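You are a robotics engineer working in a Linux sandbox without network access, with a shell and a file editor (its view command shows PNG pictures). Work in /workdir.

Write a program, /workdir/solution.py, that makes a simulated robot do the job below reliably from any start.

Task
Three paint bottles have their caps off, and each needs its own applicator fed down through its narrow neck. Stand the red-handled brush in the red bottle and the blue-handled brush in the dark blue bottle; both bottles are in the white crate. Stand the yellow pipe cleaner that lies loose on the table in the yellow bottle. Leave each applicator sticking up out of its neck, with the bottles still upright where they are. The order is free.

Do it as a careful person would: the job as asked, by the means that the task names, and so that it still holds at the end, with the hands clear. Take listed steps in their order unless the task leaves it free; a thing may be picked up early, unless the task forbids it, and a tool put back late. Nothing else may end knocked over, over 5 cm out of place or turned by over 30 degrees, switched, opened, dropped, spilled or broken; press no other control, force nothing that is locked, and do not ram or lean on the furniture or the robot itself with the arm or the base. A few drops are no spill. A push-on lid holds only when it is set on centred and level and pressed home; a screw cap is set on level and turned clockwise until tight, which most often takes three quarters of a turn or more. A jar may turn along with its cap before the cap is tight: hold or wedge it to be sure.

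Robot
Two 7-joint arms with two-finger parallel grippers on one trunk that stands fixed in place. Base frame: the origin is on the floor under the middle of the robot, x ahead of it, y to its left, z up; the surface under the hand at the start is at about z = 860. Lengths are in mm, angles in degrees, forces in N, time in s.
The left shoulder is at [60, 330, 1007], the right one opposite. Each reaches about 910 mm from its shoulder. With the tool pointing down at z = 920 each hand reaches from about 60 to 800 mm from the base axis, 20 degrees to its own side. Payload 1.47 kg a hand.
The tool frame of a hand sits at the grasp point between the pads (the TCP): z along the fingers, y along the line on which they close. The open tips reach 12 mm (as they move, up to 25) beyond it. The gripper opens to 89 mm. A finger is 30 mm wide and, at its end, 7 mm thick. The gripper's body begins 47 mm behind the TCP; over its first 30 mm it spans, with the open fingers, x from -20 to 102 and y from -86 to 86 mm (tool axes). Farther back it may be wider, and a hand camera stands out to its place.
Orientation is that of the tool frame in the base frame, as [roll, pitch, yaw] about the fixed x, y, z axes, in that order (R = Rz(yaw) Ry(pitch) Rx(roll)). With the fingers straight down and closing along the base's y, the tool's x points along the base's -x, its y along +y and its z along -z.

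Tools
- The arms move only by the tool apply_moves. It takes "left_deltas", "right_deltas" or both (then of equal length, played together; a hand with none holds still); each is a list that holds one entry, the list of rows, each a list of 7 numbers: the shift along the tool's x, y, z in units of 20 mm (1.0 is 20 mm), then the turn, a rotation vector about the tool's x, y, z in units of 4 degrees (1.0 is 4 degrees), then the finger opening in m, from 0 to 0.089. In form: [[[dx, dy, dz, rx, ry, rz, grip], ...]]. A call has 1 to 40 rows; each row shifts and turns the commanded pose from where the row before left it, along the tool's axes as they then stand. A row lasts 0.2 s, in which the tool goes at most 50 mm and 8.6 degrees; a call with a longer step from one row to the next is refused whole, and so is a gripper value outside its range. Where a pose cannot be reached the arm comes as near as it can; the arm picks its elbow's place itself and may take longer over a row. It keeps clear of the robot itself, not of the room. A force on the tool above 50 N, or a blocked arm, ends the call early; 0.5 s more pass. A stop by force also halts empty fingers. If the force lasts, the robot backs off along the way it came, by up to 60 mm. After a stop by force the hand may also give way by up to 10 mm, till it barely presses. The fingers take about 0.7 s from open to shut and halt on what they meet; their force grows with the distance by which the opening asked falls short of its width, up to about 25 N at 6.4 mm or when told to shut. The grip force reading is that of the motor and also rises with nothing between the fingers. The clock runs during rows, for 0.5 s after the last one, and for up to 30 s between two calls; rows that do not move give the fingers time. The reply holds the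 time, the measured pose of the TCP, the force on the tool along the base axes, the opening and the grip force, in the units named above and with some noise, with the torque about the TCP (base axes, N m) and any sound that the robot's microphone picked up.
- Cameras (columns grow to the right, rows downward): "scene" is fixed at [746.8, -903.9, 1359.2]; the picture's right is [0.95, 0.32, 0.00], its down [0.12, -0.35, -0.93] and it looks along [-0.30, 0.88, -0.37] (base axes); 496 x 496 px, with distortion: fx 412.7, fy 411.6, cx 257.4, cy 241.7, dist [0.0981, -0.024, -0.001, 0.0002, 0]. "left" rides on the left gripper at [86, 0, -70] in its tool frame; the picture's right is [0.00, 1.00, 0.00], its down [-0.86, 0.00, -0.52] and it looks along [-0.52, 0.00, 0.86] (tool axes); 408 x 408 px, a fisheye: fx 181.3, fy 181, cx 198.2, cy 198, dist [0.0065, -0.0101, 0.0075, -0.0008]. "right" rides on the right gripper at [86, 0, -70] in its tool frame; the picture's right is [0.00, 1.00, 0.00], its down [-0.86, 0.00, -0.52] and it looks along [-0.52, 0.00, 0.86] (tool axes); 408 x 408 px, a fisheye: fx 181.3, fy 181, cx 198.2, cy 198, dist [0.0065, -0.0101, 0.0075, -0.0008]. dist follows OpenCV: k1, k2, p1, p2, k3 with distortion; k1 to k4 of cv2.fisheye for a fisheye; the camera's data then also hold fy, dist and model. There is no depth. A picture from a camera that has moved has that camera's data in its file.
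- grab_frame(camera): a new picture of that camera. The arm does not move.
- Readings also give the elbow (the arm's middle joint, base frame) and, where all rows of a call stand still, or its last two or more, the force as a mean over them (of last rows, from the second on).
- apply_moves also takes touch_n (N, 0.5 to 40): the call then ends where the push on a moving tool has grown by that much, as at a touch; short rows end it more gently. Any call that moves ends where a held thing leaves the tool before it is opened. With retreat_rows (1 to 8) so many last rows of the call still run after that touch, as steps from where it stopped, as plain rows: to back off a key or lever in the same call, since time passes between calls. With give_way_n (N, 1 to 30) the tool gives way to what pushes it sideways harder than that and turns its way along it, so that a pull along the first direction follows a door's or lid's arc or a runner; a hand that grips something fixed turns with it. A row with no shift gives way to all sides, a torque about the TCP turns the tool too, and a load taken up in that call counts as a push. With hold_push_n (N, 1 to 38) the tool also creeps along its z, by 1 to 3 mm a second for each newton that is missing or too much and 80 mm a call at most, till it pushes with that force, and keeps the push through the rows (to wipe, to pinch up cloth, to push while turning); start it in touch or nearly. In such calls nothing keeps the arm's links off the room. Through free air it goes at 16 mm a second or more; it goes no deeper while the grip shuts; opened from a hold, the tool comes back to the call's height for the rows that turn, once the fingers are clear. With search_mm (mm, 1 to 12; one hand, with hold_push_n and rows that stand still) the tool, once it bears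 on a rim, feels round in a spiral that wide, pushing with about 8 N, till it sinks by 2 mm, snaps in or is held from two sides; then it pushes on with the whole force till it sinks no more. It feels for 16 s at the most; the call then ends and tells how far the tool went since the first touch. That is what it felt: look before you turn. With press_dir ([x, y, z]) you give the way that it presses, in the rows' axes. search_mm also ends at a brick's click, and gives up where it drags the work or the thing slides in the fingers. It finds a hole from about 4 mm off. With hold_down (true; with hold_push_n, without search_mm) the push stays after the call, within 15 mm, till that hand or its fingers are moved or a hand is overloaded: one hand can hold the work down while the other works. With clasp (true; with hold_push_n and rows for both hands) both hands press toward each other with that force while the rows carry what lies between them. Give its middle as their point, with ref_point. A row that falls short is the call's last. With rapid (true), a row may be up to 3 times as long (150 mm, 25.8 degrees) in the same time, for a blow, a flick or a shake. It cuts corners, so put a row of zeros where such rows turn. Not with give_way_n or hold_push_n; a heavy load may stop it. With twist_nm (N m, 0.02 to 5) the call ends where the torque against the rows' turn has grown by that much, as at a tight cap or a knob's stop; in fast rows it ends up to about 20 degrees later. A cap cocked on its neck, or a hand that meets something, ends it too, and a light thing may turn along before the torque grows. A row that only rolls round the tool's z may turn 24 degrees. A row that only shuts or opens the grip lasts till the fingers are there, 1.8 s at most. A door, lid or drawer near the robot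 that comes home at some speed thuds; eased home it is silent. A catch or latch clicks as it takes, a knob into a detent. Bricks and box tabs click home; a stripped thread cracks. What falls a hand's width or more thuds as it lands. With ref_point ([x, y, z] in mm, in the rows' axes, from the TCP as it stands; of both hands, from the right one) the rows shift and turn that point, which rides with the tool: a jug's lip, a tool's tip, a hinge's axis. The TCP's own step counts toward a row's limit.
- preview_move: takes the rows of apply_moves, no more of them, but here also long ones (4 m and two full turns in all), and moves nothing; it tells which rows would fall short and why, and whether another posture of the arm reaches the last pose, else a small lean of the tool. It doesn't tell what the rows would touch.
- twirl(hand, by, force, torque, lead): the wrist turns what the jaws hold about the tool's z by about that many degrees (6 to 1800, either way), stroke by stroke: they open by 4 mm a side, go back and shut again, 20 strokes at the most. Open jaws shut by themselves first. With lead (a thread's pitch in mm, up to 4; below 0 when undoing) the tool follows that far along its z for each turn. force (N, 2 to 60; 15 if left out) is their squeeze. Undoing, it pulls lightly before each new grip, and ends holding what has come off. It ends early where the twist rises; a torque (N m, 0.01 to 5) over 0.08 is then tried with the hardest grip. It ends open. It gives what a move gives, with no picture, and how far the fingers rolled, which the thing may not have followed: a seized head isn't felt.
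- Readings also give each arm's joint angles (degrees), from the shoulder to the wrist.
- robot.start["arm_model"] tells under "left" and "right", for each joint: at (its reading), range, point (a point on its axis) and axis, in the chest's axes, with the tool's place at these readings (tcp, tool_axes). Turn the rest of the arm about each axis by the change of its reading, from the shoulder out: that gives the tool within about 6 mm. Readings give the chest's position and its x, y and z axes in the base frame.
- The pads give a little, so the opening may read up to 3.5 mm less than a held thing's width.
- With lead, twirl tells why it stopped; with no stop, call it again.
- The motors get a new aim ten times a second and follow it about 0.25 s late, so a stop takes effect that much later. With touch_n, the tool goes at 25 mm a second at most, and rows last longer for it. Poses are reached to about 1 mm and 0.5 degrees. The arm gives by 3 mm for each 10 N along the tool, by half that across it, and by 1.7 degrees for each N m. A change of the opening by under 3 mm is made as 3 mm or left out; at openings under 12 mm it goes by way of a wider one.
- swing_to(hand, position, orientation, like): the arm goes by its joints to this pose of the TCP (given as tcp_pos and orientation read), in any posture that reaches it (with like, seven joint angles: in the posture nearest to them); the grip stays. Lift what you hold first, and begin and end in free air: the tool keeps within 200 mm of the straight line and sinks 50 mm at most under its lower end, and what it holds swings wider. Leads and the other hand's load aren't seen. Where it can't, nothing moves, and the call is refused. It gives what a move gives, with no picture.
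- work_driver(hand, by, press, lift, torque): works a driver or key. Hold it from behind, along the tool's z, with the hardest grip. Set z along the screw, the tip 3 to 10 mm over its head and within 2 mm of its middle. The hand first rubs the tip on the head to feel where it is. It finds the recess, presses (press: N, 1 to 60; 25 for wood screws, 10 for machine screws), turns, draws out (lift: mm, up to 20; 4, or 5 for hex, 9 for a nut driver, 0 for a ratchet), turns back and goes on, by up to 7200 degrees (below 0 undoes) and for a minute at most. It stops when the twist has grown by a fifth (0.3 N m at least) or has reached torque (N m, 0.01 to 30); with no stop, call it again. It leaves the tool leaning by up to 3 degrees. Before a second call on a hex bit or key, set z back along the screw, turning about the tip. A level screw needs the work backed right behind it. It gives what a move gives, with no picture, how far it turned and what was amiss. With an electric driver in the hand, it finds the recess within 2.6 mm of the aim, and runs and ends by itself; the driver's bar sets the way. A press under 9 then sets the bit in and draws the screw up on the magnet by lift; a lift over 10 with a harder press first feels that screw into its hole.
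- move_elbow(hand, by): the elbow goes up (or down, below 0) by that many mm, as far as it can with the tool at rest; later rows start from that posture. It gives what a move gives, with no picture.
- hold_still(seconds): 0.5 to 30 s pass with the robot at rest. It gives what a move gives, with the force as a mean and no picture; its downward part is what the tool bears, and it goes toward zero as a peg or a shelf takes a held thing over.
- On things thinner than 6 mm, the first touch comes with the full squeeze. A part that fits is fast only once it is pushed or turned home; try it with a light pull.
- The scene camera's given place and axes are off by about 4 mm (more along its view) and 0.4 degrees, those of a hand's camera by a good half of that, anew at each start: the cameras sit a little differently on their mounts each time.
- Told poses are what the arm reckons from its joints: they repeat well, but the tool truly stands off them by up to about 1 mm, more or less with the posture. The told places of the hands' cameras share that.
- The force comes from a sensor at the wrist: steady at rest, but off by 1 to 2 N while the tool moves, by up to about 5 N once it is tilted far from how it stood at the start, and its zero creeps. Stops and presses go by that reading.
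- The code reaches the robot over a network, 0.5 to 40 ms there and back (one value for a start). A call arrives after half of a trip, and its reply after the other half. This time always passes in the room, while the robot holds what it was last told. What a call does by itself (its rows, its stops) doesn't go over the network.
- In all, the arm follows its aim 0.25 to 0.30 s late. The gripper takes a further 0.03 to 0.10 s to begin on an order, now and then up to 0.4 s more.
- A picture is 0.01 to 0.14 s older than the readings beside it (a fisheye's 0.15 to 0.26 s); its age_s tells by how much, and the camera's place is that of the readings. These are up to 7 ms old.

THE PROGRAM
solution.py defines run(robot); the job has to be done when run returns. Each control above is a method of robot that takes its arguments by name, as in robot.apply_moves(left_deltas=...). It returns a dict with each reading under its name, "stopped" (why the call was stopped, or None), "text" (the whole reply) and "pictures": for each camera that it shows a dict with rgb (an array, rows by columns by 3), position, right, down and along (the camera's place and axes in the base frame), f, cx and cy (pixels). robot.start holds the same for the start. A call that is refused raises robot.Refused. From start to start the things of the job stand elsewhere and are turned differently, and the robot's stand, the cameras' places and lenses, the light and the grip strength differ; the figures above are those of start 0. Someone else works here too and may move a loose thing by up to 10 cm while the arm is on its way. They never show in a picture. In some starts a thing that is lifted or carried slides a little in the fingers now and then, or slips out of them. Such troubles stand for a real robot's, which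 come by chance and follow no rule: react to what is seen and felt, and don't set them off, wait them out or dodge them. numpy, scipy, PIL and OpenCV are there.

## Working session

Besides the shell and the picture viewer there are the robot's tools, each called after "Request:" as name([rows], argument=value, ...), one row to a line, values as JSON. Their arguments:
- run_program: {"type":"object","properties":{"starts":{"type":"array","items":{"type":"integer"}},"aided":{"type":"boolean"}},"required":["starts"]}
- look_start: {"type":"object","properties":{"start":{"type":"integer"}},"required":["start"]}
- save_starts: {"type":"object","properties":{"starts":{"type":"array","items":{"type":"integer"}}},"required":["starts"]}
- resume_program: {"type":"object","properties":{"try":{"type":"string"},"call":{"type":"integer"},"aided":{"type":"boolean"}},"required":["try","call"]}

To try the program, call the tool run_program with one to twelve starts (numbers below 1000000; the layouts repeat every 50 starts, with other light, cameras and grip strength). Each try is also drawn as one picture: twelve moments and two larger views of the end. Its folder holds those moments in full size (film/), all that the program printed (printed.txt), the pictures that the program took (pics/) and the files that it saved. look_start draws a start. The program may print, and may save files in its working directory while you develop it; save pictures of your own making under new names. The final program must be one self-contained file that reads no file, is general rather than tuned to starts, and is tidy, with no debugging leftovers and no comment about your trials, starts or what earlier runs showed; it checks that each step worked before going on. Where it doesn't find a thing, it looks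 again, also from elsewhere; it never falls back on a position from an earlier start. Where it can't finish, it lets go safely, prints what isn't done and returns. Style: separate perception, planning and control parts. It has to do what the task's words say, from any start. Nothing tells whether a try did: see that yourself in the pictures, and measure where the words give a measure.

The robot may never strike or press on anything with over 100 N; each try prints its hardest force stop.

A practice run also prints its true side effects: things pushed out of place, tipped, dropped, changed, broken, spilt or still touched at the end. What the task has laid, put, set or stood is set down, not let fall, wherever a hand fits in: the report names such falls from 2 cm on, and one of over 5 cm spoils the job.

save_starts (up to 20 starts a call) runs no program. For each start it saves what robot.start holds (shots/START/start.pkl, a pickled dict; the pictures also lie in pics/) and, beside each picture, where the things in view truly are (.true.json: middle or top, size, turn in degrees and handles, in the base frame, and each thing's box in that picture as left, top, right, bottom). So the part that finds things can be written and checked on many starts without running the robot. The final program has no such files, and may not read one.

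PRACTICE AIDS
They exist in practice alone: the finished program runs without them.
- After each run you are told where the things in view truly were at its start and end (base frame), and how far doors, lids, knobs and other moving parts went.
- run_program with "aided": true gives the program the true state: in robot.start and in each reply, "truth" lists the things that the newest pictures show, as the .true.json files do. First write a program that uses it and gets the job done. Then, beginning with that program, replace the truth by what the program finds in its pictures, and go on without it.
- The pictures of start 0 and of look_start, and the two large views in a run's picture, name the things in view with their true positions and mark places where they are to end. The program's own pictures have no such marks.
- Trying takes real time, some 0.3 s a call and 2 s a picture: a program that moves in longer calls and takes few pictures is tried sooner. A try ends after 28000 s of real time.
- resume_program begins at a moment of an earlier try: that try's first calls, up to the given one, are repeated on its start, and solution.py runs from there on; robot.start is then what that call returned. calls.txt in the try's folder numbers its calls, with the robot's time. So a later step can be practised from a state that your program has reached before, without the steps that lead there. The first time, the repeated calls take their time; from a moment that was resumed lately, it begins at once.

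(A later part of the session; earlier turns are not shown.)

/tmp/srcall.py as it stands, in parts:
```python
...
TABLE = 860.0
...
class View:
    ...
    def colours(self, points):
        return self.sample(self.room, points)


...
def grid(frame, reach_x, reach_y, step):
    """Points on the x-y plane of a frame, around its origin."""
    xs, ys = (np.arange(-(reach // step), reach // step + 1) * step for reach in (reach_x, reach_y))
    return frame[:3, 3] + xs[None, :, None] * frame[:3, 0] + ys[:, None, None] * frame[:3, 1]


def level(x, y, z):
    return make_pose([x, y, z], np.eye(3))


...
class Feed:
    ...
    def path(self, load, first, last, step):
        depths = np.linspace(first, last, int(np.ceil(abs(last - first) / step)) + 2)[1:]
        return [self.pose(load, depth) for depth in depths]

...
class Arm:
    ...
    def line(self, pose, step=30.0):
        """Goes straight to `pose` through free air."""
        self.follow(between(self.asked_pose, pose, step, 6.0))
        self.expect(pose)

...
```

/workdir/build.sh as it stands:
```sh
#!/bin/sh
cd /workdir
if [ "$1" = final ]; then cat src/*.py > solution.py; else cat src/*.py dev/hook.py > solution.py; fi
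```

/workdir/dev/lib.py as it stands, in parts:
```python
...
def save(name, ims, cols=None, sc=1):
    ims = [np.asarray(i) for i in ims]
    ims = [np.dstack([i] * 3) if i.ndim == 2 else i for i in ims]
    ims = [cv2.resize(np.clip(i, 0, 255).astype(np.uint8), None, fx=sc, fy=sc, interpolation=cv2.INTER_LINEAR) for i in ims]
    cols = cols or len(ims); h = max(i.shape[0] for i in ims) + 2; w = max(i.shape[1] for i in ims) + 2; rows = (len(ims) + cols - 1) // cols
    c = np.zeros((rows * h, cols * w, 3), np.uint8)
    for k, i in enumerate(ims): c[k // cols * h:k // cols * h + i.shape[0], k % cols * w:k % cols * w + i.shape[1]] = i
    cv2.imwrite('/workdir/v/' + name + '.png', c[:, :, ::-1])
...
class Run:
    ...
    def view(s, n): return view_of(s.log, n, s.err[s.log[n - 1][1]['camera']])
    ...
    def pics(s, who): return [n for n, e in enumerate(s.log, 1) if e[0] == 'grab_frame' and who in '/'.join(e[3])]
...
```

```bash
cd /workdir; cat dev/fake.py; cat dev/fakeall.sh; cat dev/hook.py; cat dev/props.py
```

```text
"""Kinematic stand-in for the robot with true positions as perception: tests the planning on all layouts."""
import sys, json, time; sys.path.insert(0, '/workdir/dev')
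from lib import *
import srcall as S
class Fake:
    class Refused(Exception): pass
    def __init__(s, n, tweak=None):
        s.start = pickle.load(open(f'/workdir/shots/{n}/start.pkl', 'rb')); s.r = dict(s.start); s.ch = {h: Chain(s.start, h) for h in ('left', 'right')}
        s.T = layout(n); s.log = []; s.travelled = 0; s.sig = []
    def put(s, h, q):
        t = s.ch[h].forward(q)[0][0]; s.travelled += np.abs(q - s.r[h + '_joint angles']).max()
        s.r.update({h + '_tcp_pos': t[:3, 3], h + '_orientation': roll_pitch_yaw(t), h + '_joint angles': q, 'stopped': None}); s.log.append((h, q, t))
        import traceback
        if VERBOSE: print('   ', h[0], '/'.join(f.name for f in traceback.extract_stack() if 'srcall' in f.filename and f.name not in ('run', 'persist', '<lambda>', 'stand', 'follow', 'travel')), t[:3, 3].round(), q.round())
        return dict(s.r)
    def swing_to(s, hand, position, orientation, like):
        goal = make_pose(position, Rotation.from_euler('xyz', orientation, degrees=True).as_matrix())
        return s.put(hand, s.ch[hand].solve(goal, like, 10)[0][0])
    def apply_moves(s, touch_n=None, **k):
        (key, (rows,)), = k.items(); h = key.split('_')[0]; p = pose_of(s.r, h); q = np.array(s.r[h + '_joint angles']); stop = None
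        arm = getattr(s.job, h)
        for row in rows:
            assert np.linalg.norm(row[:3]) * 20 <= 50 and np.linalg.norm(row[3:6]) * 4 <= 8.6, row
            p = p @ make_pose(np.array(row[:3]) * 20, Rotation.from_rotvec(np.array(row[3:6]) * 4, degrees=True).as_matrix()); q = s.ch[h].solve(p, q, 10)[0][0]; s.sig.append((round(float(s.ch[h].dexterity(q)[0]),1), h, arm.load.kind.colour if arm.load else '-'))
            if touch_n and (hand_bottom(p, 20) < TABLE + 0.3 or arm.load and arm.held.axis[2] > .8 and arm.load.moved(p).place_of(s.job.necks[arm.load.kind.colour]) > BOTTLE_DEPTH): stop = 'touch'; break
        s.r[h + '_opening'] = max(rows[-1][6] * 1000, 5); r = s.put(h, q); r['stopped'] = stop; return r
    def grab_frame(s, camera): return {'pictures': {camera: s.start['pictures'][camera]}}
def layout(n):
    T = {}
    for f in glob.glob(f'/workdir/shots/{n}/pics/*.true.json'):
        d = json.load(open(f)); d = d['things'] if isinstance(d, dict) else d
        for t in d: T[(t['name'], tuple(t.get('centre', t.get('top'))))] = t
    return list(T.values())
VERBOSE = '-v' in sys.argv; SHOW = '-s' in sys.argv
def trial(n):
    robot = Fake(n); by = lambda name: [t for t in robot.T if t['name'] == name]
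    red = np.array(by('paint red')[0]['top']) + 142 * UP
    yb = by('paint yellow')
    necks = {'red': red, 'blue': red + [48, 37, 0], 'yellow': np.array(yb[0]['top']) + 142 * UP}
    sticks = {}
    for k, t in zip((BLUE_BRUSH, RED_BRUSH), by('art brush')):
        ax = -heading(t['yaw']); sticks[k] = Stick(k, np.array(t['centre']) - 112.5 * ax - UP, ax, -UP)
    assert len(sticks) == 2
    sticks[PIPE_CLEANER] = Stick(PIPE_CLEANER, red * [1, 1, 0] + [309.5 - 800, -275 + 13, 862.7], heading(180), unit([0, .3, -1]))
    rim = lambda c, r, z: [red * [1, 1, 0] + [*c, z] + r * heading(a) for a in range(0, 360, 10)]
    S.find_lying = lambda kind, *a: sticks[kind]
    S.confirm_lying = lambda stick, *a: stick
    S.find_necks = lambda cs, *a: {c: necks[c] for c in cs}
    S.confirm_neck = lambda c, *a: necks[c]
    S.find_clutter = lambda *a: np.array(rim((-257, -240), 45, 946) + rim((-300, 258), 34, 920) + rim((-176, 50), 60, 884))
    S.find_held = lambda load, *a: load
    S.fit_hook = lambda stick, *a: Match(1, stick)
    S.right_way_round = lambda stick, *a: stick
    S.is_in_place = lambda *a: True
    S.is_standing = lambda *a: True
    S.find_mount_error = lambda v: np.zeros(3)
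    init = S.Job.__dict__.get('_init', S.Job.__init__); S.Job._init = init
    def hooked(self, r): init(self, r); r.job = self
    S.Job.__init__ = hooked
    lay = S.Job.__dict__.get('_lay', S.Job.lay_down); S.Job._lay = lay
    def lay2(self, arm):
        load = arm.load; print('lay down', load.kind.name, arm.side); lay(self, arm); st = load.moved(robot.log[-3][2]); sticks[load.kind] = replace(st, tip=st.tip * [1, 1, 0] + 863 * UP, bend=np.cross(UP, st.axis))
    S.Job.lay_down = lay2
    feed = S.Job.__dict__.get('_aim', S.Job.aim); S.Job._aim = feed
    def aim2(self, c):
        r = feed(self, c); e = self.right.pose[:3, :3] @ CAMERA_PLACE + self.right.pose[:3, 3] - r[0].neck
        (VERBOSE or c == 'yellow' or SHOW) and print(f'   {c}: swerve {r[0].direction - azimuth(r[0].neck - self.left.chain.shoulder):.0f} lean {r[0].lean} q', self.left.joints.round(), f'eye {(azimuth(e) - r[0].direction + 180) % 360 - 180:.0f} deg {np.hypot(*e[:2]):.0f}', self.right.joints.round()); return r
    S.Job.aim = aim2
    t = time.time(); print('start', n); S.run(robot); print(f'   {len(robot.log)} moves, joint travel {robot.travelled:.0f}, sigma {min(robot.sig)} {min(x for x in robot.sig if x[2]!="-")}, top {max(l[2][2,3] for l in robot.log):.0f}, {time.time() - t:.0f}s', flush=True)
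if __name__ == '__main__':
    for n in [a for a in sys.argv[1:] if a[0] != '-']:
        try: trial(int(n))
        except (IndexError, AssertionError) as e: print('start', n, 'no truth', repr(e))
cd /workdir
python3 dev/fake.py -s $(seq 0 24) > /tmp/f1.txt 2>&1 &
sleep 2; python3 dev/fake.py -s $(seq 25 49) > /tmp/f2.txt 2>&1; wait
cat /tmp/f1.txt /tmp/f2.txt | sed 's/ q \[[^]]*\]//; s/ deg \([0-9]*\) .*/@\1/' | cut -c1-150 | awk '/^start/{printf "\n%s ",$2; next} /swerve/{printf "| %s %s/%s e%s ",$1,$3,$5,$7; next} /moves/{sub(/.*sigma/,""); gsub(/.left., /,""); printf "%s",$0; next} /^Done/{next} {printf " [%s]",$0}'

# ---- development recorder
import pickle as _pickle, time as _time, traceback as _tb
_seen = []; _notes = []; _depth = [0]; _rec = [None]
def _freeze(x):
    if isinstance(x, View): return ('@view', [n for n, e in enumerate(_rec[0].log, 1) if e[0] == 'grab_frame' and e[2]['pictures'][e[1]['camera']]['rgb'] is x.rgb][0])
    if isinstance(x, Kind): return ('@kind', x.name)
    if isinstance(x, Stick): return ('@stick', x.kind.name, x.tip, x.axis, x.bend)
    if isinstance(x, Match): return ('@match', x.score, _freeze(x.stick))
    if isinstance(x, (list, tuple)): return [_freeze(y) for y in x]
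    return x
def _spy(f):
    def g(*a, **k):
        _depth[0] += 1
        try: r = f(*a, **k)
        finally: _depth[0] -= 1
        if not _depth[0]: _seen.append((f.__name__, len(_rec[0].log), _freeze(a), _freeze(r), [fr.name for fr in _tb.extract_stack()[:-1] if fr.filename.endswith('solution.py')]))
        return r
    return g
for _n in 'find_lying is_about_there confirm_lying find_held right_way_round fit_hook find_necks confirm_neck is_in_place is_standing find_clutter'.split():
    if _n in globals(): globals()[_n] = _spy(globals()[_n])
_print = print
def print(*a):
    if a and str(a[0]).startswith(('Setback', 'Not done', 'Done')): _notes.append(f'#{len(_rec[0].log)} {a[0]}')
    _print(*a)
class _Rec:
    def __init__(s, robot):
        s._r = robot; s.start = robot.start; s.Refused = robot.Refused; s.log = []; s.truth = robot.start.get('truth')
    def __getattr__(s, name):
        f = getattr(s._r, name)
        def call(**k):
            who = [fr.name for fr in _tb.extract_stack()[:-1] if fr.filename.endswith('solution.py')]
            try: r = f(**k)
            except s.Refused as e:
                s.log.append((name, k, str(e), who)); print(f'  #{len(s.log)} refused', name, e); raise
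            s.log.append((name, k, r, who))
            if 'truth' in r: s.truth = r['truth']
            if name in ('apply_moves', 'swing_to'):
                for h in ('left', 'right'):
                    if k.get('hand') == h or h + '_deltas' in k:
                        extra = [l for l in r['text'].split('\n') if 'sound' in l or 'heard' in l]
                        print(f"  #{len(s.log)} {r['time']:.0f}s {name[:5]} {'/'.join(w for w in who[2:] if w not in ('follow',))} {h[0]}", r[h + '_tcp_pos'], 'q', [int(x) for x in r[h + '_joint angles']], 'F', r[h + '_ft_force'], 'w', r[h + '_opening'], (r['stopped'] or '')[:90], *extra)
            elif name == 'grab_frame':
                print(f"  #{len(s.log)} pic {k['camera']} {'/'.join(who[2:])}")
            return r
        return call
_run = run
def run(robot):
    rec = _rec[0] = _Rec(robot); t = _time.process_time()
    try: _run(rec)
    finally:
        _pickle.dump((robot.start, rec.log), open('log.pkl', 'wb')); _pickle.dump(_seen, open('seen.pkl', 'wb'))
        _print(' ' * 2600); _print('\n'.join(_notes)); _print('cpu', round(_time.process_time() - t, 1))

# ---- practice only: props the applicators on other things, then takes both surveys
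def run(robot):
    job = Job(robot)
    truth = {t['name']: t for t in robot.start['truth']}
    seed = int(sum(np.abs(truth['paint yellow']['top'])) * 10) + SEED
    rng = np.random.default_rng(seed)
    off = np.array(truth['scribbled scrap']['centre']) - [474, 159, 860]; off[2] = 0
    bottle = np.array(truth['paint yellow']['top']) * [1, 1, 0]
    supports = {'bowls': (off + [543, -203, 0], 42, 76), 'pot': (off + [500, 295, 0], 33, 61),
                'box': (off + [520, -345, 0], 25, 33), 'dish': (off + [624, 87, 0], 45, 25)}
    names = list(rng.permutation(list(supports)))
    job.search_table(lambda: len(job.lying) == 3)
    for kind, name in zip(KINDS, names):
        centre, radius, height = supports[name]
        persist(lambda: job.pick_up(kind), 3)
        arm = job.right
        if not arm.load: continue
        cands = []
        for k in range(40):
            out = heading(azimuth(np.array([330., 0, 0]) - centre) + rng.uniform(-45, 45))
            rim = centre + radius * out + (TABLE + height + 7) * UP
            span = rng.uniform(0.68, 0.9) * kind.length
            pitch = np.arcsin((height + 2) / span)
            up = -out * np.cos(pitch) + np.sin(pitch) * UP
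            low = rim - span * up
            tip, axis = (low, up) if rng.random() < .5 or kind.hook else (low + kind.length * up, -up)
            pose = holding_pose(arm.load, tip, axis, -UP)
            pose = shifted(pose, max(TABLE + 3 - hand_bottom(pose, 30), 0) * UP)
            above = shifted(pose, 215 * UP)
            if ball_clearance(arm.load.moved(pose).balls(), np.vstack([bottle_balls(job.necks['yellow'])] + [s.balls() for s in job.lying.values()])) > 10:
                cands.append((k, above, between(above, pose, 40), pose))
        fr = job.freedom(arm); fr = replace(fr, obstacles=np.vstack([POLE, bottle_balls(job.necks['yellow']), job.left.chain.body_balls(job.left.joints)]))
        plan = job.reach(arm, fr.plans(cands, 8.0))
        if not plan:
            print('Setback: no way to', name); job.lay_down(arm); continue
        arm.feel(between(arm.pose, plan.label, 5.0))
        print('Setback (note):', kind.name, 'on', name, np.round(arm.held.tip), np.round(arm.held.axis, 2))
        arm.open(34); arm.line(shifted(arm.pose, 200 * UP))
    job.rest()
    print('Setback (note): resume here')
    job.lying = {}
    for eyes in FRONT_EYES: job.survey(eyes)
SEED = 0
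```

```bash
cd /workdir; sed -i 's/^    S.confirm_lying = lambda stick, \*a: stick$/&\n    S.is_about_there = lambda *a: True/' dev/fake.py; grep -n is_about_there dev/fake.py; ./build.sh; tail -5 runs/030_start27/calls.txt; grep -n "resume here" runs/030_start*/printed.txt | head
```

```text
48:    S.is_about_there = lambda *a: True
95 166.5 s grab_frame
96 167.8 s swing_to
97 167.8 s grab_frame
98 169.8 s swing_to
99 169.8 s grab_frame
runs/030_start1/printed.txt:67:Setback (note): resume here
runs/030_start1/printed.txt:107:#63 Setback (note): resume here
runs/030_start27/printed.txt:68:Setback (note): resume here
runs/030_start27/printed.txt:108:#64 Setback (note): resume here
runs/030_start32/printed.txt:68:Setback (note): resume here
runs/030_start32/printed.txt:108:#64 Setback (note): resume here
runs/030_start38/printed.txt:67:Setback (note): resume here
runs/030_start38/printed.txt:107:#63 Setback (note): resume here
```

Request:
resume_program(try="030_start27", call=64, aided=true)

```text
start 27: the program ran to its end; ended at 578 s after 243 calls; force stops 0; side effects: none; picture: runs/032_start27/film.png
truly, at the start (base frame, mm): art brush middle [234.0, -40.0, 865.0], turned -88.0 degrees; paint red top [800.0, 87.0, 871.0], turned 180.0 degrees; art brush middle [369.0, 132.0, 865.0], turned -7.0 degrees; paint blue top [848.0, 124.0, 871.0], turned 180.0 degrees; pipe cleaner middle [226.0, -172.0, 855.0], turned 90.0 degrees; paint yellow top [348.0, -83.0, 864.0], turned 0.0 degrees; paint bottle middle [348.0, -83.0, 933.0], turned 0.0 degrees; scribbled scrap middle [474.0, 209.0, 860.0], turned -152.0 degrees; paint bowl middle [543.0, -153.0, 918.0], turned 180.0 degrees; paint bowl middle [543.0, -153.0, 910.0],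 turned 180.0 degrees; paint bowl middle [543.0, -153.0, 903.0], turned 180.0 degrees; paint bowl middle [543.0, -153.0, 895.0], turned 180.0 degrees; paint bowl middle [543.0, -153.0, 888.0], turned 180.0 degrees; left snap tab of the clear bead box middle [488.0, -313.0, 890.0], turned to -0.0 degrees (shut 0.0, open 60.0); mixing pot middle [500.0, 345.0, 890.0], turned 180.0 degrees; foil dish middle [624.0, 137.0, 872.0], turned 180.0 degrees
truly, at the end (base frame, mm): art brush middle [796.0, 87.0, 983.0], turned -6.0 degrees; paint red top [800.0, 87.0, 871.0], turned 180.0 degrees; art brush middle [847.0, 124.0, 983.0], turned -4.0 degrees; paint blue top [848.0, 124.0, 871.0], turned 180.0 degrees; pipe cleaner middle [338.0, -85.0, 990.0], turned 114.0 degrees; paint yellow top [348.0, -83.0, 864.0], turned 0.0 degrees; right snap tab of the clear bead box middle [492.0, -453.0, 890.0], turned to -0.0 degrees (shut 0.0, open 60.0); mixing pot middle [500.0, 345.0, 890.0], turned -180.0 degrees; left snap tab of the clear bead box middle [488.0, -313.0, 890.0], turned to -0.0 degrees (shut 0.0, open 60.0); clear bead box lid middle [545.0, -381.0, 892.0], turned to -0.0 degrees (shut 0.0, open 100.0); wooden plaque middle [510.0, 560.0, 864.0], turned 180.0 degrees; wooden bead middle [548.0, -447.0, 869.0], turned 180.0 degrees; left snap tab of the frosted bead box middle [510.0, -643.0, 890.0], turned to -0.0 degrees (shut 0.0, open 60.0); clear bead box middle [544.0, -381.0, 875.0], turned -179.0 degrees; wooden stirrer middle [550.0, 490.0, 861.0], turned 176.0 degrees; wooden bead middle [572.0, -481.0, 869.0], turned 180.0 degrees
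truly, parts that move: left snap tab of the clear bead box turns from 0 (shut) to 60 (open) degrees: -0 at the start, -0 to -0 on the way, -0 at the end; clear bead box lid turns from 0 (shut) to 100 (open) degrees: -0 at the start, -0 to -0 on the way, -0 at the end; right snap tab of the clear bead box turns from 0 (shut) to 60 (open) degrees: -0 at the start, -0 to -0 on the way, -0 at the end; left snap tab of the frosted bead box turns from 0 (shut) to 60 (open) degrees: -0 at the start, -0 to -0 on the way, -0 at the end; craft glue pump slides from 0 (shut) to 13 (open) mm: -0 at the start, -0 to -0 on the way, -0 at the end
                                                                                                                                                                                                                                                                                                                                                                                                                                                                                                                                                                                                                                                                                                                                                                                                                                                                                                                                                                                                                                                                                                                                                                                                                                                                                                                                                                                                                                                                                                                                                                                                                                                                                                                                                                                                                               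                                                                                                                                                                                                                                                                                                                                                                                                                                                                                                                                                                                                                                                                                                 
#243 Done: all three applicators stand in their bottles.
cpu 103.0
```

Request:
resume_program(try="030_start32", call=64, aided=true)

```text
start 32: the program ran to its end; ended at 419 s after 169 calls; force stops 0; side effects: none; picture: runs/033_start32/film.png
truly, at the start (base frame, mm): art brush middle [321.0, 35.0, 865.0], turned 180.0 degrees; paint red top [850.0, 87.0, 871.0], turned 180.0 degrees; art brush middle [421.0, 119.0, 865.0], turned 12.0 degrees; paint blue top [898.0, 124.0, 871.0], turned 180.0 degrees; pipe cleaner middle [276.0, -172.0, 855.0], turned 90.0 degrees; paint yellow top [475.0, -64.0, 864.0], turned -66.0 degrees; paint bottle middle [475.0, -64.0, 933.0], turned -66.0 degrees; scribbled scrap middle [524.0, 209.0, 860.0], turned -152.0 degrees; paint bowl middle [593.0, -153.0, 918.0], turned 180.0 degrees; paint bowl middle [593.0, -153.0, 910.0], turned 180.0 degrees; paint bowl middle [593.0, -153.0, 903.0], turned 180.0 degrees; paint bowl middle [593.0, -153.0, 895.0], turned 180.0 degrees; paint bowl middle [593.0, -153.0, 888.0], turned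 180.0 degrees; mixing pot middle [550.0, 345.0, 890.0], turned 180.0 degrees; left snap tab of the clear bead box middle [538.0, -313.0, 890.0], turned to -0.0 degrees (shut 0.0, open 60.0); foil dish middle [674.0, 137.0, 872.0], turned 180.0 degrees
truly, at the end (base frame, mm): art brush middle [848.0, 86.0, 983.0], turned -1.0 degrees; paint red top [850.0, 87.0, 871.0], turned 180.0 degrees; art brush middle [897.0, 125.0, 983.0], turned -10.0 degrees; paint blue top [898.0, 124.0, 871.0], turned 180.0 degrees; pipe cleaner middle [471.0, -55.0, 990.0], turned 39.0 degrees; paint yellow top [475.0, -64.0, 864.0], turned -66.0 degrees; right snap tab of the clear bead box middle [542.0, -453.0, 890.0], turned to -0.0 degrees (shut 0.0, open 60.0); mixing pot middle [550.0, 345.0, 890.0], turned 180.0 degrees; left snap tab of the clear bead box middle [538.0, -313.0, 890.0], turned to -0.0 degrees (shut 0.0, open 60.0); clear bead box lid middle [595.0, -381.0, 892.0], turned to -0.0 degrees (shut 0.0, open 100.0); wooden plaque middle [560.0, 560.0, 864.0], turned 180.0 degrees; left snap tab of the frosted bead box middle [560.0, -643.0, 890.0], turned to -0.0 degrees (shut 0.0, open 60.0); wooden bead middle [598.0, -447.0, 869.0], turned 180.0 degrees; wooden stirrer middle [600.0, 490.0, 861.0], turned 176.0 degrees; clear bead box middle [594.0, -381.0, 875.0], turned -179.0 degrees; wooden bead middle [622.0, -481.0, 869.0], turned 180.0 degrees
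truly, parts that move: left snap tab of the clear bead box turns from 0 (shut) to 60 (open) degrees: -0 at the start, -0 to -0 on the way, -0 at the end; clear bead box lid turns from 0 (shut) to 100 (open) degrees: -0 at the start, -0 to -0 on the way, -0 at the end; right snap tab of the clear bead box turns from 0 (shut) to 60 (open) degrees: -0 at the start, -0 to -0 on the way, -0 at the end; left snap tab of the frosted bead box turns from 0 (shut) to 60 (open) degrees: -0 at the start, -0 to -0 on the way, -0 at the end; craft glue pump slides from 0 (shut) to 13 (open) mm: -0 at the start, -0 to -0 on the way, -0 at the end
                                                                                                                                                                                                                                                                                                                                                                                                                                                                                                                                                                                                                                                                                                                                                                                                                                                                                                                                                                                                                                                                                                                                                                                                                                                                                                                                                                                                                                                                                                                                                                                                                                                                                                                                                                                                                               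                                                                                                                                                                                                                                                                                                                                                                                                                                                                                                                                                                                                                                                                                                  
#169 Done: all three applicators stand in their bottles.
cpu 36.6
```

Request:
resume_program(try="030_start38", call=63, aided=true)

```text
start 38: the program ran to its end; ended at 791 s after 455 calls; force stops 0; side effects: none; picture: runs/034_start38/film.png
truly, at the start (base frame, mm): art brush middle [240.0, -141.0, 865.0], turned -151.0 degrees; paint red top [800.0, -13.0, 871.0], turned 180.0 degrees; art brush middle [316.0, 17.0, 865.0], turned 173.0 degrees; paint blue top [848.0, 24.0, 871.0], turned -180.0 degrees; pipe cleaner middle [226.0, -272.0, 855.0], turned 90.0 degrees; paint yellow top [486.0, 10.0, 864.0], turned 41.0 degrees; paint bottle middle [486.0, 10.0, 933.0], turned 41.0 degrees; scribbled scrap middle [474.0, 109.0, 860.0], turned -152.0 degrees; mixing pot middle [500.0, 245.0, 890.0], turned 180.0 degrees; paint bowl middle [543.0, -253.0, 918.0], turned -180.0 degrees; paint pot middle [605.0, 212.0, 890.0], turned 180.0 degrees; paint bowl middle [543.0, -253.0, 910.0], turned -180.0 degrees; paint bowl middle [543.0, -253.0, 903.0], turned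 -180.0 degrees; paint bowl middle [543.0, -253.0, 895.0], turned -180.0 degrees; foil dish middle [624.0, 37.0, 872.0], turned -180.0 degrees; paint bowl middle [543.0, -253.0, 888.0], turned -180.0 degrees
truly, at the end (base frame, mm): art brush middle [798.0, -13.0, 983.0], turned -12.0 degrees; paint red top [799.0, -13.0, 871.0], turned 180.0 degrees; art brush middle [847.0, 25.0, 983.0], turned -8.0 degrees; paint blue top [848.0, 24.0, 871.0], turned -180.0 degrees; pipe cleaner middle [531.0, -295.0, 863.0], turned 116.0 degrees; paint yellow top [486.0, 10.0, 864.0], turned 41.0 degrees; left snap tab of the clear bead box middle [488.0, -412.0, 890.0], turned to -0.0 degrees (shut 0.0, open 60.0); right snap tab of the clear bead box middle [492.0, -552.0, 890.0], turned to -0.0 degrees (shut 0.0, open 60.0); glue stick cap middle [490.0, 680.0, 943.0], turned -90.0 degrees; rubber stamp middle [490.0, 580.0, 899.0], turned -102.0 degrees; clear bead box lid middle [545.0, -481.0, 892.0], turned to -0.0 degrees (shut 0.0, open 100.0); wooden plaque middle [510.0, 460.0, 864.0], turned -180.0 degrees; wooden bead middle [539.0, -516.0, 869.0], turned -180.0 degrees; wooden bead middle [523.0, -375.0, 869.0], turned -180.0 degrees; clear bead box middle [545.0, -481.0, 875.0], turned -178.0 degrees; glue stick middle [490.0, 680.0, 904.0], turned -90.0 degrees
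truly, parts that move: left snap tab of the clear bead box turns from 0 (shut) to 60 (open) degrees: -0 at the start, -0 to -0 on the way, -0 at the end; clear bead box lid turns from 0 (shut) to 100 (open) degrees: -0 at the start, -0 to -0 on the way, -0 at the end; right snap tab of the clear bead box turns from 0 (shut) to 60 (open) degrees: -0 at the start, -0 to -0 on the way, -0 at the end; craft glue pump slides from 0 (shut) to 13 (open) mm: -0 at the start, -0 to -0 on the way, -0 at the end
                                                                                                                                                                                                                                                                                                                                                                                                                                                                                                                                                                                                                                                                                                                                                                                                                                                                                                                                                                                                                                                                                                                                                                                                                                                                                                                                                                                                                                                                                                                                                                                                                                                                                                                                                                                                                                                                                                                                                                    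                        
#215 Setback: the pipe cleaner is not to be seen on the table.
#249 Setback: the pipe cleaner is not to be seen on the table.
#283 Setback: the pipe cleaner is not to be seen on the table.
#317 Setback: the pipe cleaner is not to be seen on the table.
#351 Setback: the pipe cleaner is not to be seen on the table.
#385 Setback: the pipe cleaner is not to be seen on the table.
#419 Setback: the pipe cleaner is not to be seen on the table.
#453 Setback: the pipe cleaner is not to be seen on the table.
#455 Not done: the pipe cleaner does not stand in the yellow bottle.
cpu 192.4
```

Request:
resume_program(try="030_start1", call=63, aided=true)

```text
start 1: the program ran to its end; ended at 836 s after 413 calls; force stops 0; side effects: none; picture: runs/035_start1/film.png
truly, at the start (base frame, mm): art brush middle [284.0, -117.0, 865.0], turned -79.0 degrees; paint red top [800.0, -13.0, 871.0], turned 180.0 degrees; art brush middle [372.0, 10.0, 865.0], turned 74.0 degrees; pipe cleaner middle [226.0, -272.0, 855.0], turned 90.0 degrees; paint yellow top [425.0, -259.0, 864.0], turned -66.0 degrees; scribbled scrap middle [474.0, 109.0, 860.0], turned -152.0 degrees; mixing pot middle [500.0, 245.0, 890.0], turned 180.0 degrees; paint bottle middle [425.0, -259.0, 933.0], turned -66.0 degrees; paint pot middle [605.0, 212.0, 890.0], turned 180.0 degrees; foil dish middle [624.0, 37.0, 872.0], turned 180.0 degrees; paint bowl middle [543.0, -253.0, 918.0], turned 180.0 degrees; paint bowl middle [543.0, -253.0, 910.0], turned 180.0 degrees; paint bowl middle [543.0, -253.0, 903.0], turned 180.0 degrees; paint bowl middle [543.0, -253.0, 895.0], turned 180.0 degrees; small plastic cup middle [690.0, -74.0, 987.0], turned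 180.0 degrees; small plastic cup middle [690.0, -74.0, 983.0], turned 180.0 degrees
truly, at the end (base frame, mm): art brush middle [556.0, -293.0, 865.0], turned -149.0 degrees; paint red top [800.0, -13.0, 871.0], turned 180.0 degrees; art brush middle [847.0, 24.0, 983.0], turned -20.0 degrees; pipe cleaner middle [435.0, -256.0, 992.0], turned -65.0 degrees; paint yellow top [425.0, -259.0, 864.0], turned -66.0 degrees; left snap tab of the clear bead box middle [488.0, -413.0, 890.0], turned to -0.0 degrees (shut 0.0, open 60.0); right snap tab of the clear bead box middle [492.0, -553.0, 890.0], turned to -0.0 degrees (shut 0.0, open 60.0); paint bottle middle [425.0, -259.0, 933.0], turned -66.0 degrees; glue stick cap middle [490.0, 680.0, 943.0], turned -90.0 degrees; rubber stamp middle [490.0, 580.0, 899.0], turned -102.0 degrees; clear bead box lid middle [545.0, -481.0, 892.0], turned to -0.0 degrees (shut 0.0, open 100.0); wooden bead middle [508.0, -493.0, 869.0], turned 180.0 degrees; wooden bead middle [510.0, -449.0, 869.0], turned 180.0 degrees; wooden plaque middle [510.0, 460.0, 864.0], turned 180.0 degrees; wooden bead middle [512.0, -537.0, 869.0], turned 180.0 degrees; wooden bead middle [525.0, -465.0, 869.0], turned 180.0 degrees
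truly, parts that move: left snap tab of the clear bead box turns from 0 (shut) to 60 (open) degrees: -0 at the start, -0 to -0 on the way, -0 at the end; right snap tab of the clear bead box turns from 0 (shut) to 60 (open) degrees: -0 at the start, -0 to -0 on the way, -0 at the end; clear bead box lid turns from 0 (shut) to 100 (open) degrees: -0 at the start, -0 to -0 on the way, -0 at the end; craft glue pump slides from 0 (shut) to 13 (open) mm: -0 at the start, -0 to -0 on the way, -0 at the end
                                                                                                                                                                                                                                                                                                                                                                                                                                                                                                                                                                                                                                                                                                                                                                                                                                                                                                                                                                                                                                                                                                                                                                                                                                                                                                                                                                                                                                                                                                                                                                                                                                                                                                                                                                                                                                                                                                                                                                    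                                                      
#126 Setback: the red brush is not to be seen on the table.
#160 Setback: the red brush is not to be seen on the table.
#194 Setback: the red brush is not to be seen on the table.
#228 Setback: the red brush is not to be seen on the table.
#262 Setback: the red brush is not to be seen on the table.
#296 Setback: the red brush is not to be seen on the table.
#330 Setback: the red brush is not to be seen on the table.
#364 Setback: the red brush is not to be seen on the table.
#413 Not done: the red brush does not stand in the red bottle.
cpu 262.7
```

```bash
cd /workdir; for r in 032 033 034 035; do python3 dev/events.py $r; grep -c . runs/${r}_*/calls.txt; grep -n "Setback" runs/${r}_*/printed.txt | head -3; done
```

```text
032_start27
  #201-202 stand/pick_up/pinch/feel/follow pipe cleaner MOVED [592.  73. 875.] -> [590.  67. 879.] yaw 139.0 R[589.4, 66.0, 888.9]
  #201-202 stand/pick_up/pinch/feel/follow foil dish MOVED [624. 137. 872.] -> [620. 132. 897.] yaw 175.0 R[589.4, 66.0, 888.9]
  #236 stand/feed/enter/feel/follow pipe cleaner SLID in left by [-0.3 -0.1 -4. ]
304
033_start32
233
034_start38
518
216:Setback: the pipe cleaner is not to be seen on the table.
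251:Setback: the pipe cleaner is not to be seen on the table.
286:Setback: the pipe cleaner is not to be seen on the table.
035_start1
475
127:Setback: the red brush is not to be seen on the table.
162:Setback: the red brush is not to be seen on the table.
197:Setback: the red brush is not to be seen on the table.
```

View /workdir/runs/032_start27/film.png

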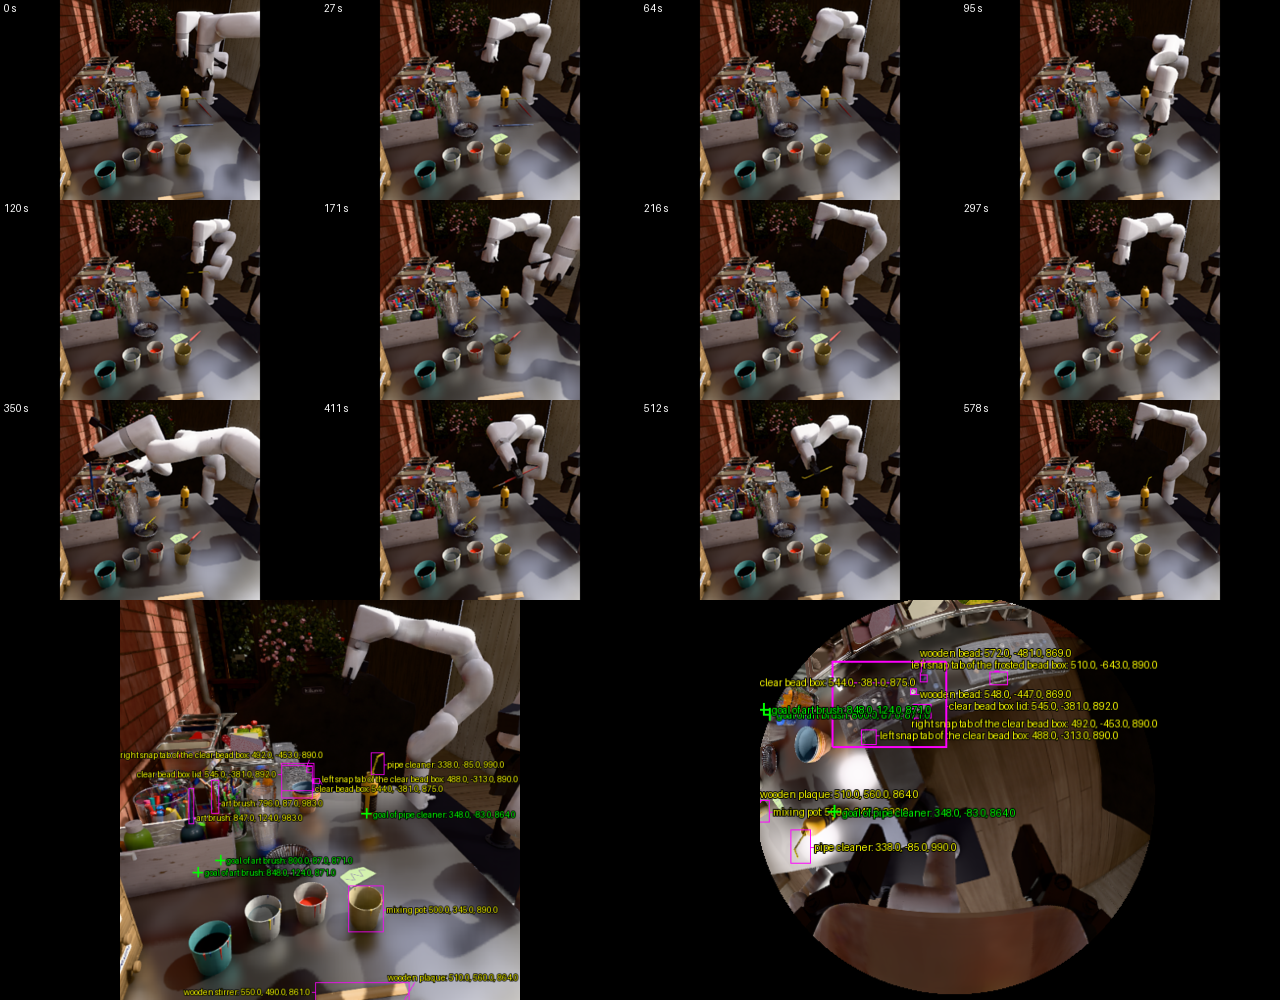

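```bash
cd /workdir; nproc; cat dev/lib.py | head -40; grep -n "STATION" /tmp/src_final*/c_planning.py | head; sh dev/p.sh 032_start27 196 212 200
```

```text
2
import glob, pickle, sys, numpy as np
src = ''.join(open(f).read() for f in sorted(glob.glob('/workdir/src/*.py')))
open('/tmp/srcall.py','w').write(src)
sys.path.insert(0,'/tmp')
import importlib, srcall
from srcall import *
np.set_printoptions(precision=1, suppress=True, linewidth=170)
def load(run):
    return pickle.load(open(glob.glob(f'/workdir/runs/{run}*/log.pkl'.replace('/.*', ''))[0], 'rb'))
def pose_of(r, side):
    return make_pose(r[side + '_tcp_pos'], Rotation.from_euler('xyz', r[side + '_orientation'], degrees=True).as_matrix())
def view_of(log, n, err=np.zeros(3)):
    e = log[n - 1]; side = e[1]['camera']
    r = [x[2] for x in log[:n] if isinstance(x[2], dict) and side + '_tcp_pos' in x[2]][-1]
    return View(e[2]['pictures'][side], pose_of(r, side), r[side + '_opening'], err)
def save(name, ims, cols=None, sc=1):
    ims = [np.asarray(i) for i in ims]
    ims = [np.dstack([i] * 3) if i.ndim == 2 else i for i in ims]
    ims = [cv2.resize(np.clip(i, 0, 255).astype(np.uint8), None, fx=sc, fy=sc, interpolation=cv2.INTER_LINEAR) for i in ims]
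    cols = cols or len(ims); h = max(i.shape[0] for i in ims) + 2; w = max(i.shape[1] for i in ims) + 2; rows = (len(ims) + cols - 1) // cols
    c = np.zeros((rows * h, cols * w, 3), np.uint8)
    for k, i in enumerate(ims): c[k // cols * h:k // cols * h + i.shape[0], k % cols * w:k % cols * w + i.shape[1]] = i
    cv2.imwrite('/workdir/v/' + name + '.png', c[:, :, ::-1])
def readings_at(log, n):
    return [x[2] for x in log[:n] if isinstance(x[2], dict) and 'left_tcp_pos' in x[2]][-1]
class Run:
    def __init__(s, run):
        s.start, s.log = load(run); s.err = {}
        for n, e in enumerate(s.log, 1):
            if e[0] == 'grab_frame' and e[1]['camera'] not in s.err: s.err[e[1]['camera']] = find_mount_error(view_of(s.log, n))
    def view(s, n): return view_of(s.log, n, s.err[s.log[n - 1][1]['camera']])
    def pose(s, n, side): return pose_of(readings_at(s.log, n), side)
    def truth(s, n, name=None): return [t for t in s.log[n - 1][2].get('truth', []) if name in (None, t['name'])]
    def pics(s, who): return [n for n, e in enumerate(s.log, 1) if e[0] == 'grab_frame' and who in '/'.join(e[3])]
KIND = {k.name: k for k in KINDS}
def thaw(R, x):
    if isinstance(x, tuple) and x and isinstance(x[0], str) and x[0][0] == '@':
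        if x[0] == '@view': return R.view(x[1])
        if x[0] == '@kind': return KIND[x[1]]
        if x[0] == '@stick': return Stick(KIND[x[1]], *x[2:])
/tmp/src_final1/c_planning.py:9:STATION = np.array([430.0, 0.0])  # where an applicator changes hands
/tmp/src_final1/c_planning.py:348:    pose = holding_pose(load, [*STATION, SKYLINE + 35], UP, heading(direction))
/tmp/src_final3/c_planning.py:9:STATION = np.array([430.0, 0.0])  # where an applicator changes hands
/tmp/src_final3/c_planning.py:371:    pose = holding_pose(load, [*STATION, SKYLINE + 35], UP, heading(direction))
  #196 490s swing pick_up/reach/swing r [589.7, 66.4, 1116.3] q [31, 31, 3, 53, 5, 82, -29] F [-0.6, -0.3, 0.9] w 88.8 
  #197 pic right pick_up/pinch/look
  #198 492s apply pick_up/pinch/open r [589.9, 66.1, 1116.0] q [31, 31, 3, 53, 5, 82, -29] F [-0.7, -0.1, 1.0] w 23.5 
  #199 500s apply pick_up/pinch/feel r [589.5, 65.8, 921.5] q [33, 30, 2, 87, 8, 49, -34] F [-0.9, 0.3, 1.1] w 23.5 
  #200 pic right pick_up/pinch/look
  #201 501s apply pick_up/pinch/line r [589.6, 66.5, 906.4] q [33, 31, 2, 88, 8, 47, -34] F [-0.6, -0.2, 1.3] w 23.5 
  #202 504s apply pick_up/pinch/feel r [589.4, 66.0, 888.9] q [32, 32, 2, 89, 8, 45, -34] F [-0.7, -0.4, 0.8] w 23.5 
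  #203 506s apply pick_up/pinch/grip r [589.4, 66.0, 888.9] q [32, 32, 2, 89, 8, 45, -34] F [-0.7, -0.3, 0.8] w 3.5 
  #204 508s apply pick_up/pinch/line r [589.3, 64.8, 1115.5] q [32, 31, 3, 53, 5, 82, -29] F [-0.9, 0.0, 1.0] w 3.5 
  #205 refused swing_to it found no way there; nothing moved
  #206 512s swing hand_over/offer/~/swing r [461.0, 80.6, 1162.2] q [26, 3, 2, 97, 56, 71, 14] F [-1.0, -0.4, 1.2] w 3.2 
  #207 514s swing hand_over/offer/~/swing r [427.9, -8.3, 1168.3] q [21, -24, 0, 141, 106, 60, 58] F [-1.7, -0.8, 0.8] w 3.2 
  #208 517s swing hand_over/offer/~ l [316.3, 16.6, 1199.6] q [51, -52, -1, 151, 8, 19, -29] F [-0.1, 0.4, 0.7] w 88.8 
  #209 pic left hand_over/offer/measure_load/look
  #210 518s apply hand_over/offer/measure_load/line r [422.3, -33.9, 1167.8] q [19, -27, -3, 143, 103, 63, 60] F [-1.5, -0.8, 0.9] w 3.2 
  #211 pic left hand_over/offer/measure_load/look
  #212 521s swing hand_over/offer/park/go_aside/<genexpr>/reach/swing l [329.3, 470.0, 1200.2] q [-28, -40, 0, 116, 1, 88, -8] F [-0.4, 0.5, 0.1] w 88.8 
```

```bash
cd /workdir; cp -r src /tmp/src_pre_station; sed -i 's/^STATION = np.array(\[430.0, 0.0\])/STATION = np.array([395.0, 40.0])/' src/c_planning.py; grep -n "^STATION" src/c_planning.py; (time sh dev/fakeall.sh) > /tmp/fakeall_395.txt 2>&1; cat /tmp/fakeall_395.txt | cut -c1-230
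```

```text
10:STATION = np.array([395.0, 40.0])  # where an applicator changes hands

0 | blue: 0/6 e-90@190 | red: 0/6 e-90@150 | yellow: 0/6 e-110@190  (23.9, '-') (24.9, 'yellow'), top 1323, 20s
1 | blue: 0/6 e-90@190 | red: 0/6 e-90@150 | yellow: -22/0 e-45@150  (23.9, '-') (39.8, 'red'), top 1295, 22s
2 | blue: 0/6 e-125@230 | red: 0/6 e-90@150 | yellow: 0/12 e-65@150  (15.4, '-') (23.3, 'yellow'), top 1295, 22s
3 | blue: 0/6 e-90@190 | red: 0/6 e-90@150 | yellow: 0/0 e-110@230  (19.3, '-') (32.6, 'yellow'), top 1295, 23s
4 | blue: 0/6 e-125@230 | red: 0/6 e-90@150 | yellow: 0/0 e-90@150  (15.5, '-') (25.6, 'yellow'), top 1295, 17s
5 | blue: 0/12 e-125@230 | red: 0/6 e-90@150 | yellow: 0/12 e-90@150  (26.0, 'yellow') (26.0, 'yellow'), top 1295, 19s
6 | blue: 0/6 e-90@190 | red: 0/6 e-90@150 | yellow: 0/0 e-90@190  (19.3, '-') (35.1, 'red'), top 1295, 20s
7 | blue: 0/6 e-90@190 | red: 0/6 e-90@150 | yellow: 0/0 e-110@190  (19.3, '-') (30.8, 'yellow'), top 1318, 21s
8 | blue: 0/6 e-90@190 | red: 0/6 e-90@150 | yellow: -22/0 e-65@150  (19.3, '-') (35.1, 'red'), top 1295, 20s
9 | blue: 0/6 e-90@190 | red: 0/6 e-90@150 | yellow: -22/0 e-65@150  (19.3, '-') (35.1, 'red'), top 1295, 20s
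10 | blue: 0/6 e-90@190 | red: 0/6 e-90@150 | yellow: -35/0 e90@150  (19.3, '-') (35.1, 'red'), top 1295, 16s
11 | blue: 0/6 e-125@230 | red: 0/6 e-90@150 | yellow: 0/0 e-45@150  (15.5, '-') (24.7, 'yellow'), top 1295, 22s
12 | blue: 0/12 e-125@230 | red: 0/6 e-90@190 | yellow: -22/0 e-65@150  (30.2, '-') (43.7, 'yellow'), top 1295, 24s
13 | blue: 0/6 e-90@190 | red: 0/6 e-90@150 | yellow: 0/0 e-65@150  (19.3, '-') (33.5, 'yellow'), top 1299, 21s
14 | blue: 0/6 e-125@230 | red: 0/6 e-90@150 | yellow: -22/0 e-65@150  (15.5, '-') (30.9, 'red'), top 1295, 23s
15 | blue: 0/12 e-125@230 | red: 0/6 e-90@190 | yellow: 0/12 e-90@150  (26.9, 'yellow') (26.9, 'yellow'), top 1295, 26s
16 | blue: 0/6 e-125@230 | red: 0/6 e-125@230  [lay down pipe cleaner right]| yellow: 0/0 e-45@150  (25.8, '-') (25.8, 'yellow'), top 1334, 24s
17 | blue: 0/6 e-90@190 | red: 0/6 e-90@150 | yellow: 0/0 e-65@150  (19.4, '-') (23.7, 'yellow'), top 1295, 20s
18 | blue: 0/6 e-90@190 | red: 0/6 e-90@150 | yellow: 0/6 e-45@150  (23.9, '-') (24.0, 'yellow'), top 1295, 22s
19 | blue: 0/6 e-90@190 | red: 0/6 e-90@150 | yellow: -22/0 e-65@150  (19.3, '-') (35.1, 'red'), top 1295, 20s
20 | blue: 0/6 e-90@190 | red: 0/6 e-90@150 | yellow: -22/0 e-65@150  (23.8, '-') (39.8, 'red'), top 1295, 22s
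21 | blue: 0/6 e-90@190 | red: 0/6 e-90@150 | yellow: -22/0 e-90@150  (23.9, '-') (39.8, 'red'), top 1295, 22s
22 | blue: 0/6 e-90@190 | red: 0/6 e-90@150 | yellow: -22/0 e-65@150  (19.4, '-') (35.2, 'red'), top 1295, 18s
23 | blue: 0/6 e-90@190 | red: 0/6 e-90@150 | yellow: 0/0 e-90@150  (19.3, '-') (35.1, 'red'), top 1299, 18s
24 | blue: 0/6 e-90@190 | red: 0/6 e-90@150 | yellow: -22/0 e-90@150  (19.3, '-') (35.2, 'red'), top 1295, 21s
25 | blue: 0/6 e-90@190 | red: 0/6 e-90@150 | yellow: 0/12 e-65@150  (19.3, '-') (26.6, 'yellow'), top 1295, 20s
26 | blue: 0/6 e-90@190 | red: 0/6 e-90@150  [lay down pipe cleaner right]| yellow: 0/12 e-45@150  (23.9, '-') (25.2, 'yellow'), top 1295, 22s
27 | blue: 0/6 e-125@230 | red: 0/6 e-90@150 | yellow: 0/0 e-65@150  (15.5, '-') (27.4, 'yellow'), top 1295, 21s
28 | blue: 0/6 e-90@190 | red: 0/6 e-90@150 | yellow: 0/0 e-90@190  (19.3, '-') (35.1, 'red'), top 1295, 20s
29 | blue: 0/6 e-90@190 | red: 0/6 e-90@150 | yellow: -22/0 e-65@150  (19.3, '-') (35.1, 'red'), top 1295, 22s
30 | blue: 0/6 e-125@230 | red: 0/6 e-90@150 | yellow: 0/0 e-90@190  (15.5, '-') (30.9, 'red'), top 1323, 18s
31 | blue: 0/6 e-90@190 | red: 0/6 e-90@150 | yellow: -22/0 e-65@150  (23.9, '-') (39.8, 'red'), top 1295, 21s
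32 | blue: 0/6 e-125@230 | red: 0/6 e-125@230 | yellow: 0/12 e-90@150  (26.5, '-') (27.3, 'yellow'), top 1295, 21s
33 | blue: 0/6 e-125@230 | red: 0/6 e-90@150 | yellow: 0/0 e-90@150  (15.5, '-') (25.6, 'yellow'), top 1295, 17s
34 | blue: 0/6 e-90@190 | red: 0/6 e-90@150 | yellow: 0/0 e-90@150  (19.3, '-') (26.2, 'yellow'), top 1295, 17s
35 | blue: 0/6 e-90@190 | red: 0/6 e-90@150 | yellow: -22/0 e-65@150  (23.9, '-') (39.8, 'red'), top 1295, 19s
36  [lay down blue brush right]| blue: 0/6 e-90@190 | red: 0/6 e-90@150 | yellow: 0/12 e-90@150  (19.3, '-') (26.6, 'yellow'), top 1295, 20s
37 | blue: 0/12 e-125@230 | red: 0/6 e-90@190 | yellow: -22/0 e-65@150  (30.2, '-') (43.6, 'yellow'), top 1295, 24s
38 | blue: 0/6 e-90@190 | red: 0/6 e-90@150 | yellow: 0/6 e-90@150  (23.8, '-') (27.7, 'yellow'), top 1295, 17s
39 | blue: 0/6 e-90@190 | red: 0/6 e-90@150 | yellow: 0/6 e-65@150  (19.3, '-') (22.4, 'yellow'), top 1295, 19s
40 | blue: 0/6 e-90@190 | red: 0/6 e-90@150 | yellow: 0/12 e-90@150  (19.3, '-') (22.0, 'yellow'), top 1295, 19s
41 | blue: 0/6 e-125@230 | red: 0/0 e-90@190 | yellow: -35/0 e65@150  (15.8, '-') (34.9, 'red'), top 1295, 19s
42 | blue: 0/6 e-90@190 | red: 0/6 e-90@150 | yellow: -22/0 e-45@150  (23.9, '-') (39.8, 'red'), top 1295, 22s
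43 | blue: 0/6 e-90@190 | red: 0/6 e-90@150 | yellow: -22/0 e-65@150  (19.3, '-') (35.0, 'red'), top 1295, 21s
44 | blue: 0/12 e-125@230 | red: 0/6 e-90@150 | yellow: 0/0 e-90@190  (12.0, '-') (31.4, 'yellow'), top 1295, 21s
45 | blue: 0/6 e-90@190 | red: 0/6 e-90@150 | yellow: -22/0 e-45@150  (19.3, '-') (35.1, 'red'), top 1295, 22s
46 | blue: 0/6 e-125@230 | red: 0/6 e-125@230 | yellow: 0/0 e-90@150  (26.4, '-') (39.2, 'blue'), top 1393, 24s
47 | blue: 0/6 e-90@190 | red: 0/6 e-90@150 | yellow: 0/0 e-65@150  (19.3, '-') (27.7, 'yellow'), top 1295, 20s
48 | blue: 0/12 e-125@230 | red: 0/6 e-90@190 | yellow: 0/6 e-65@150  (25.8, 'yellow') (25.8, 'yellow'), top 1295, 23s
49 | blue: 0/6 e-90@190 | red: 0/6 e-90@150 | yellow: -22/0 e-45@150  (19.3, '-') (35.1, 'red'), top 1295, 21s
real	8m43.743s
user	16m54.548s
sys	0m1.796s
```

```bash
cd /workdir; cat > /tmp/ortho.py <<'E'
import sys; sys.path.insert(0,'/workdir/dev')
from lib import *
ims=[]
for run in ('032_start27','033_start32'):
    R=Run(run); ns=R.pics('survey')[:8]
    pts=grid(level(400,0,TABLE),350,450,1.5)
    im=np.nan_to_num(np.nanmedian([R.view(n).colours(pts) for n in ns],axis=0))
    im=np.ascontiguousarray(im.clip(0,255).astype(np.uint8))
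    for x in range(100,751,100): cv2.line(im,(int((x-50)/1.5),0),(int((x-50)/1.5),10),(0,255,0)); cv2.putText(im,str(x),(int((x-50)/1.5)-12,24),0,0.4,(0,255,0))
    for (x,y),c in (((430,0),(255,0,0)),((395,40),(0,255,0))): cv2.circle(im,(int((x-50)/1.5),int((y+450)/1.5)),4,c,-1)
    ims.append(im)
save('ortho',ims)
E
python3 /tmp/ortho.py 2>&1 | grep -v Warn | tail -3
```

```text
  im=np.nan_to_num(np.nanmedian([R.view(n).colours(pts) for n in ns],axis=0))
```

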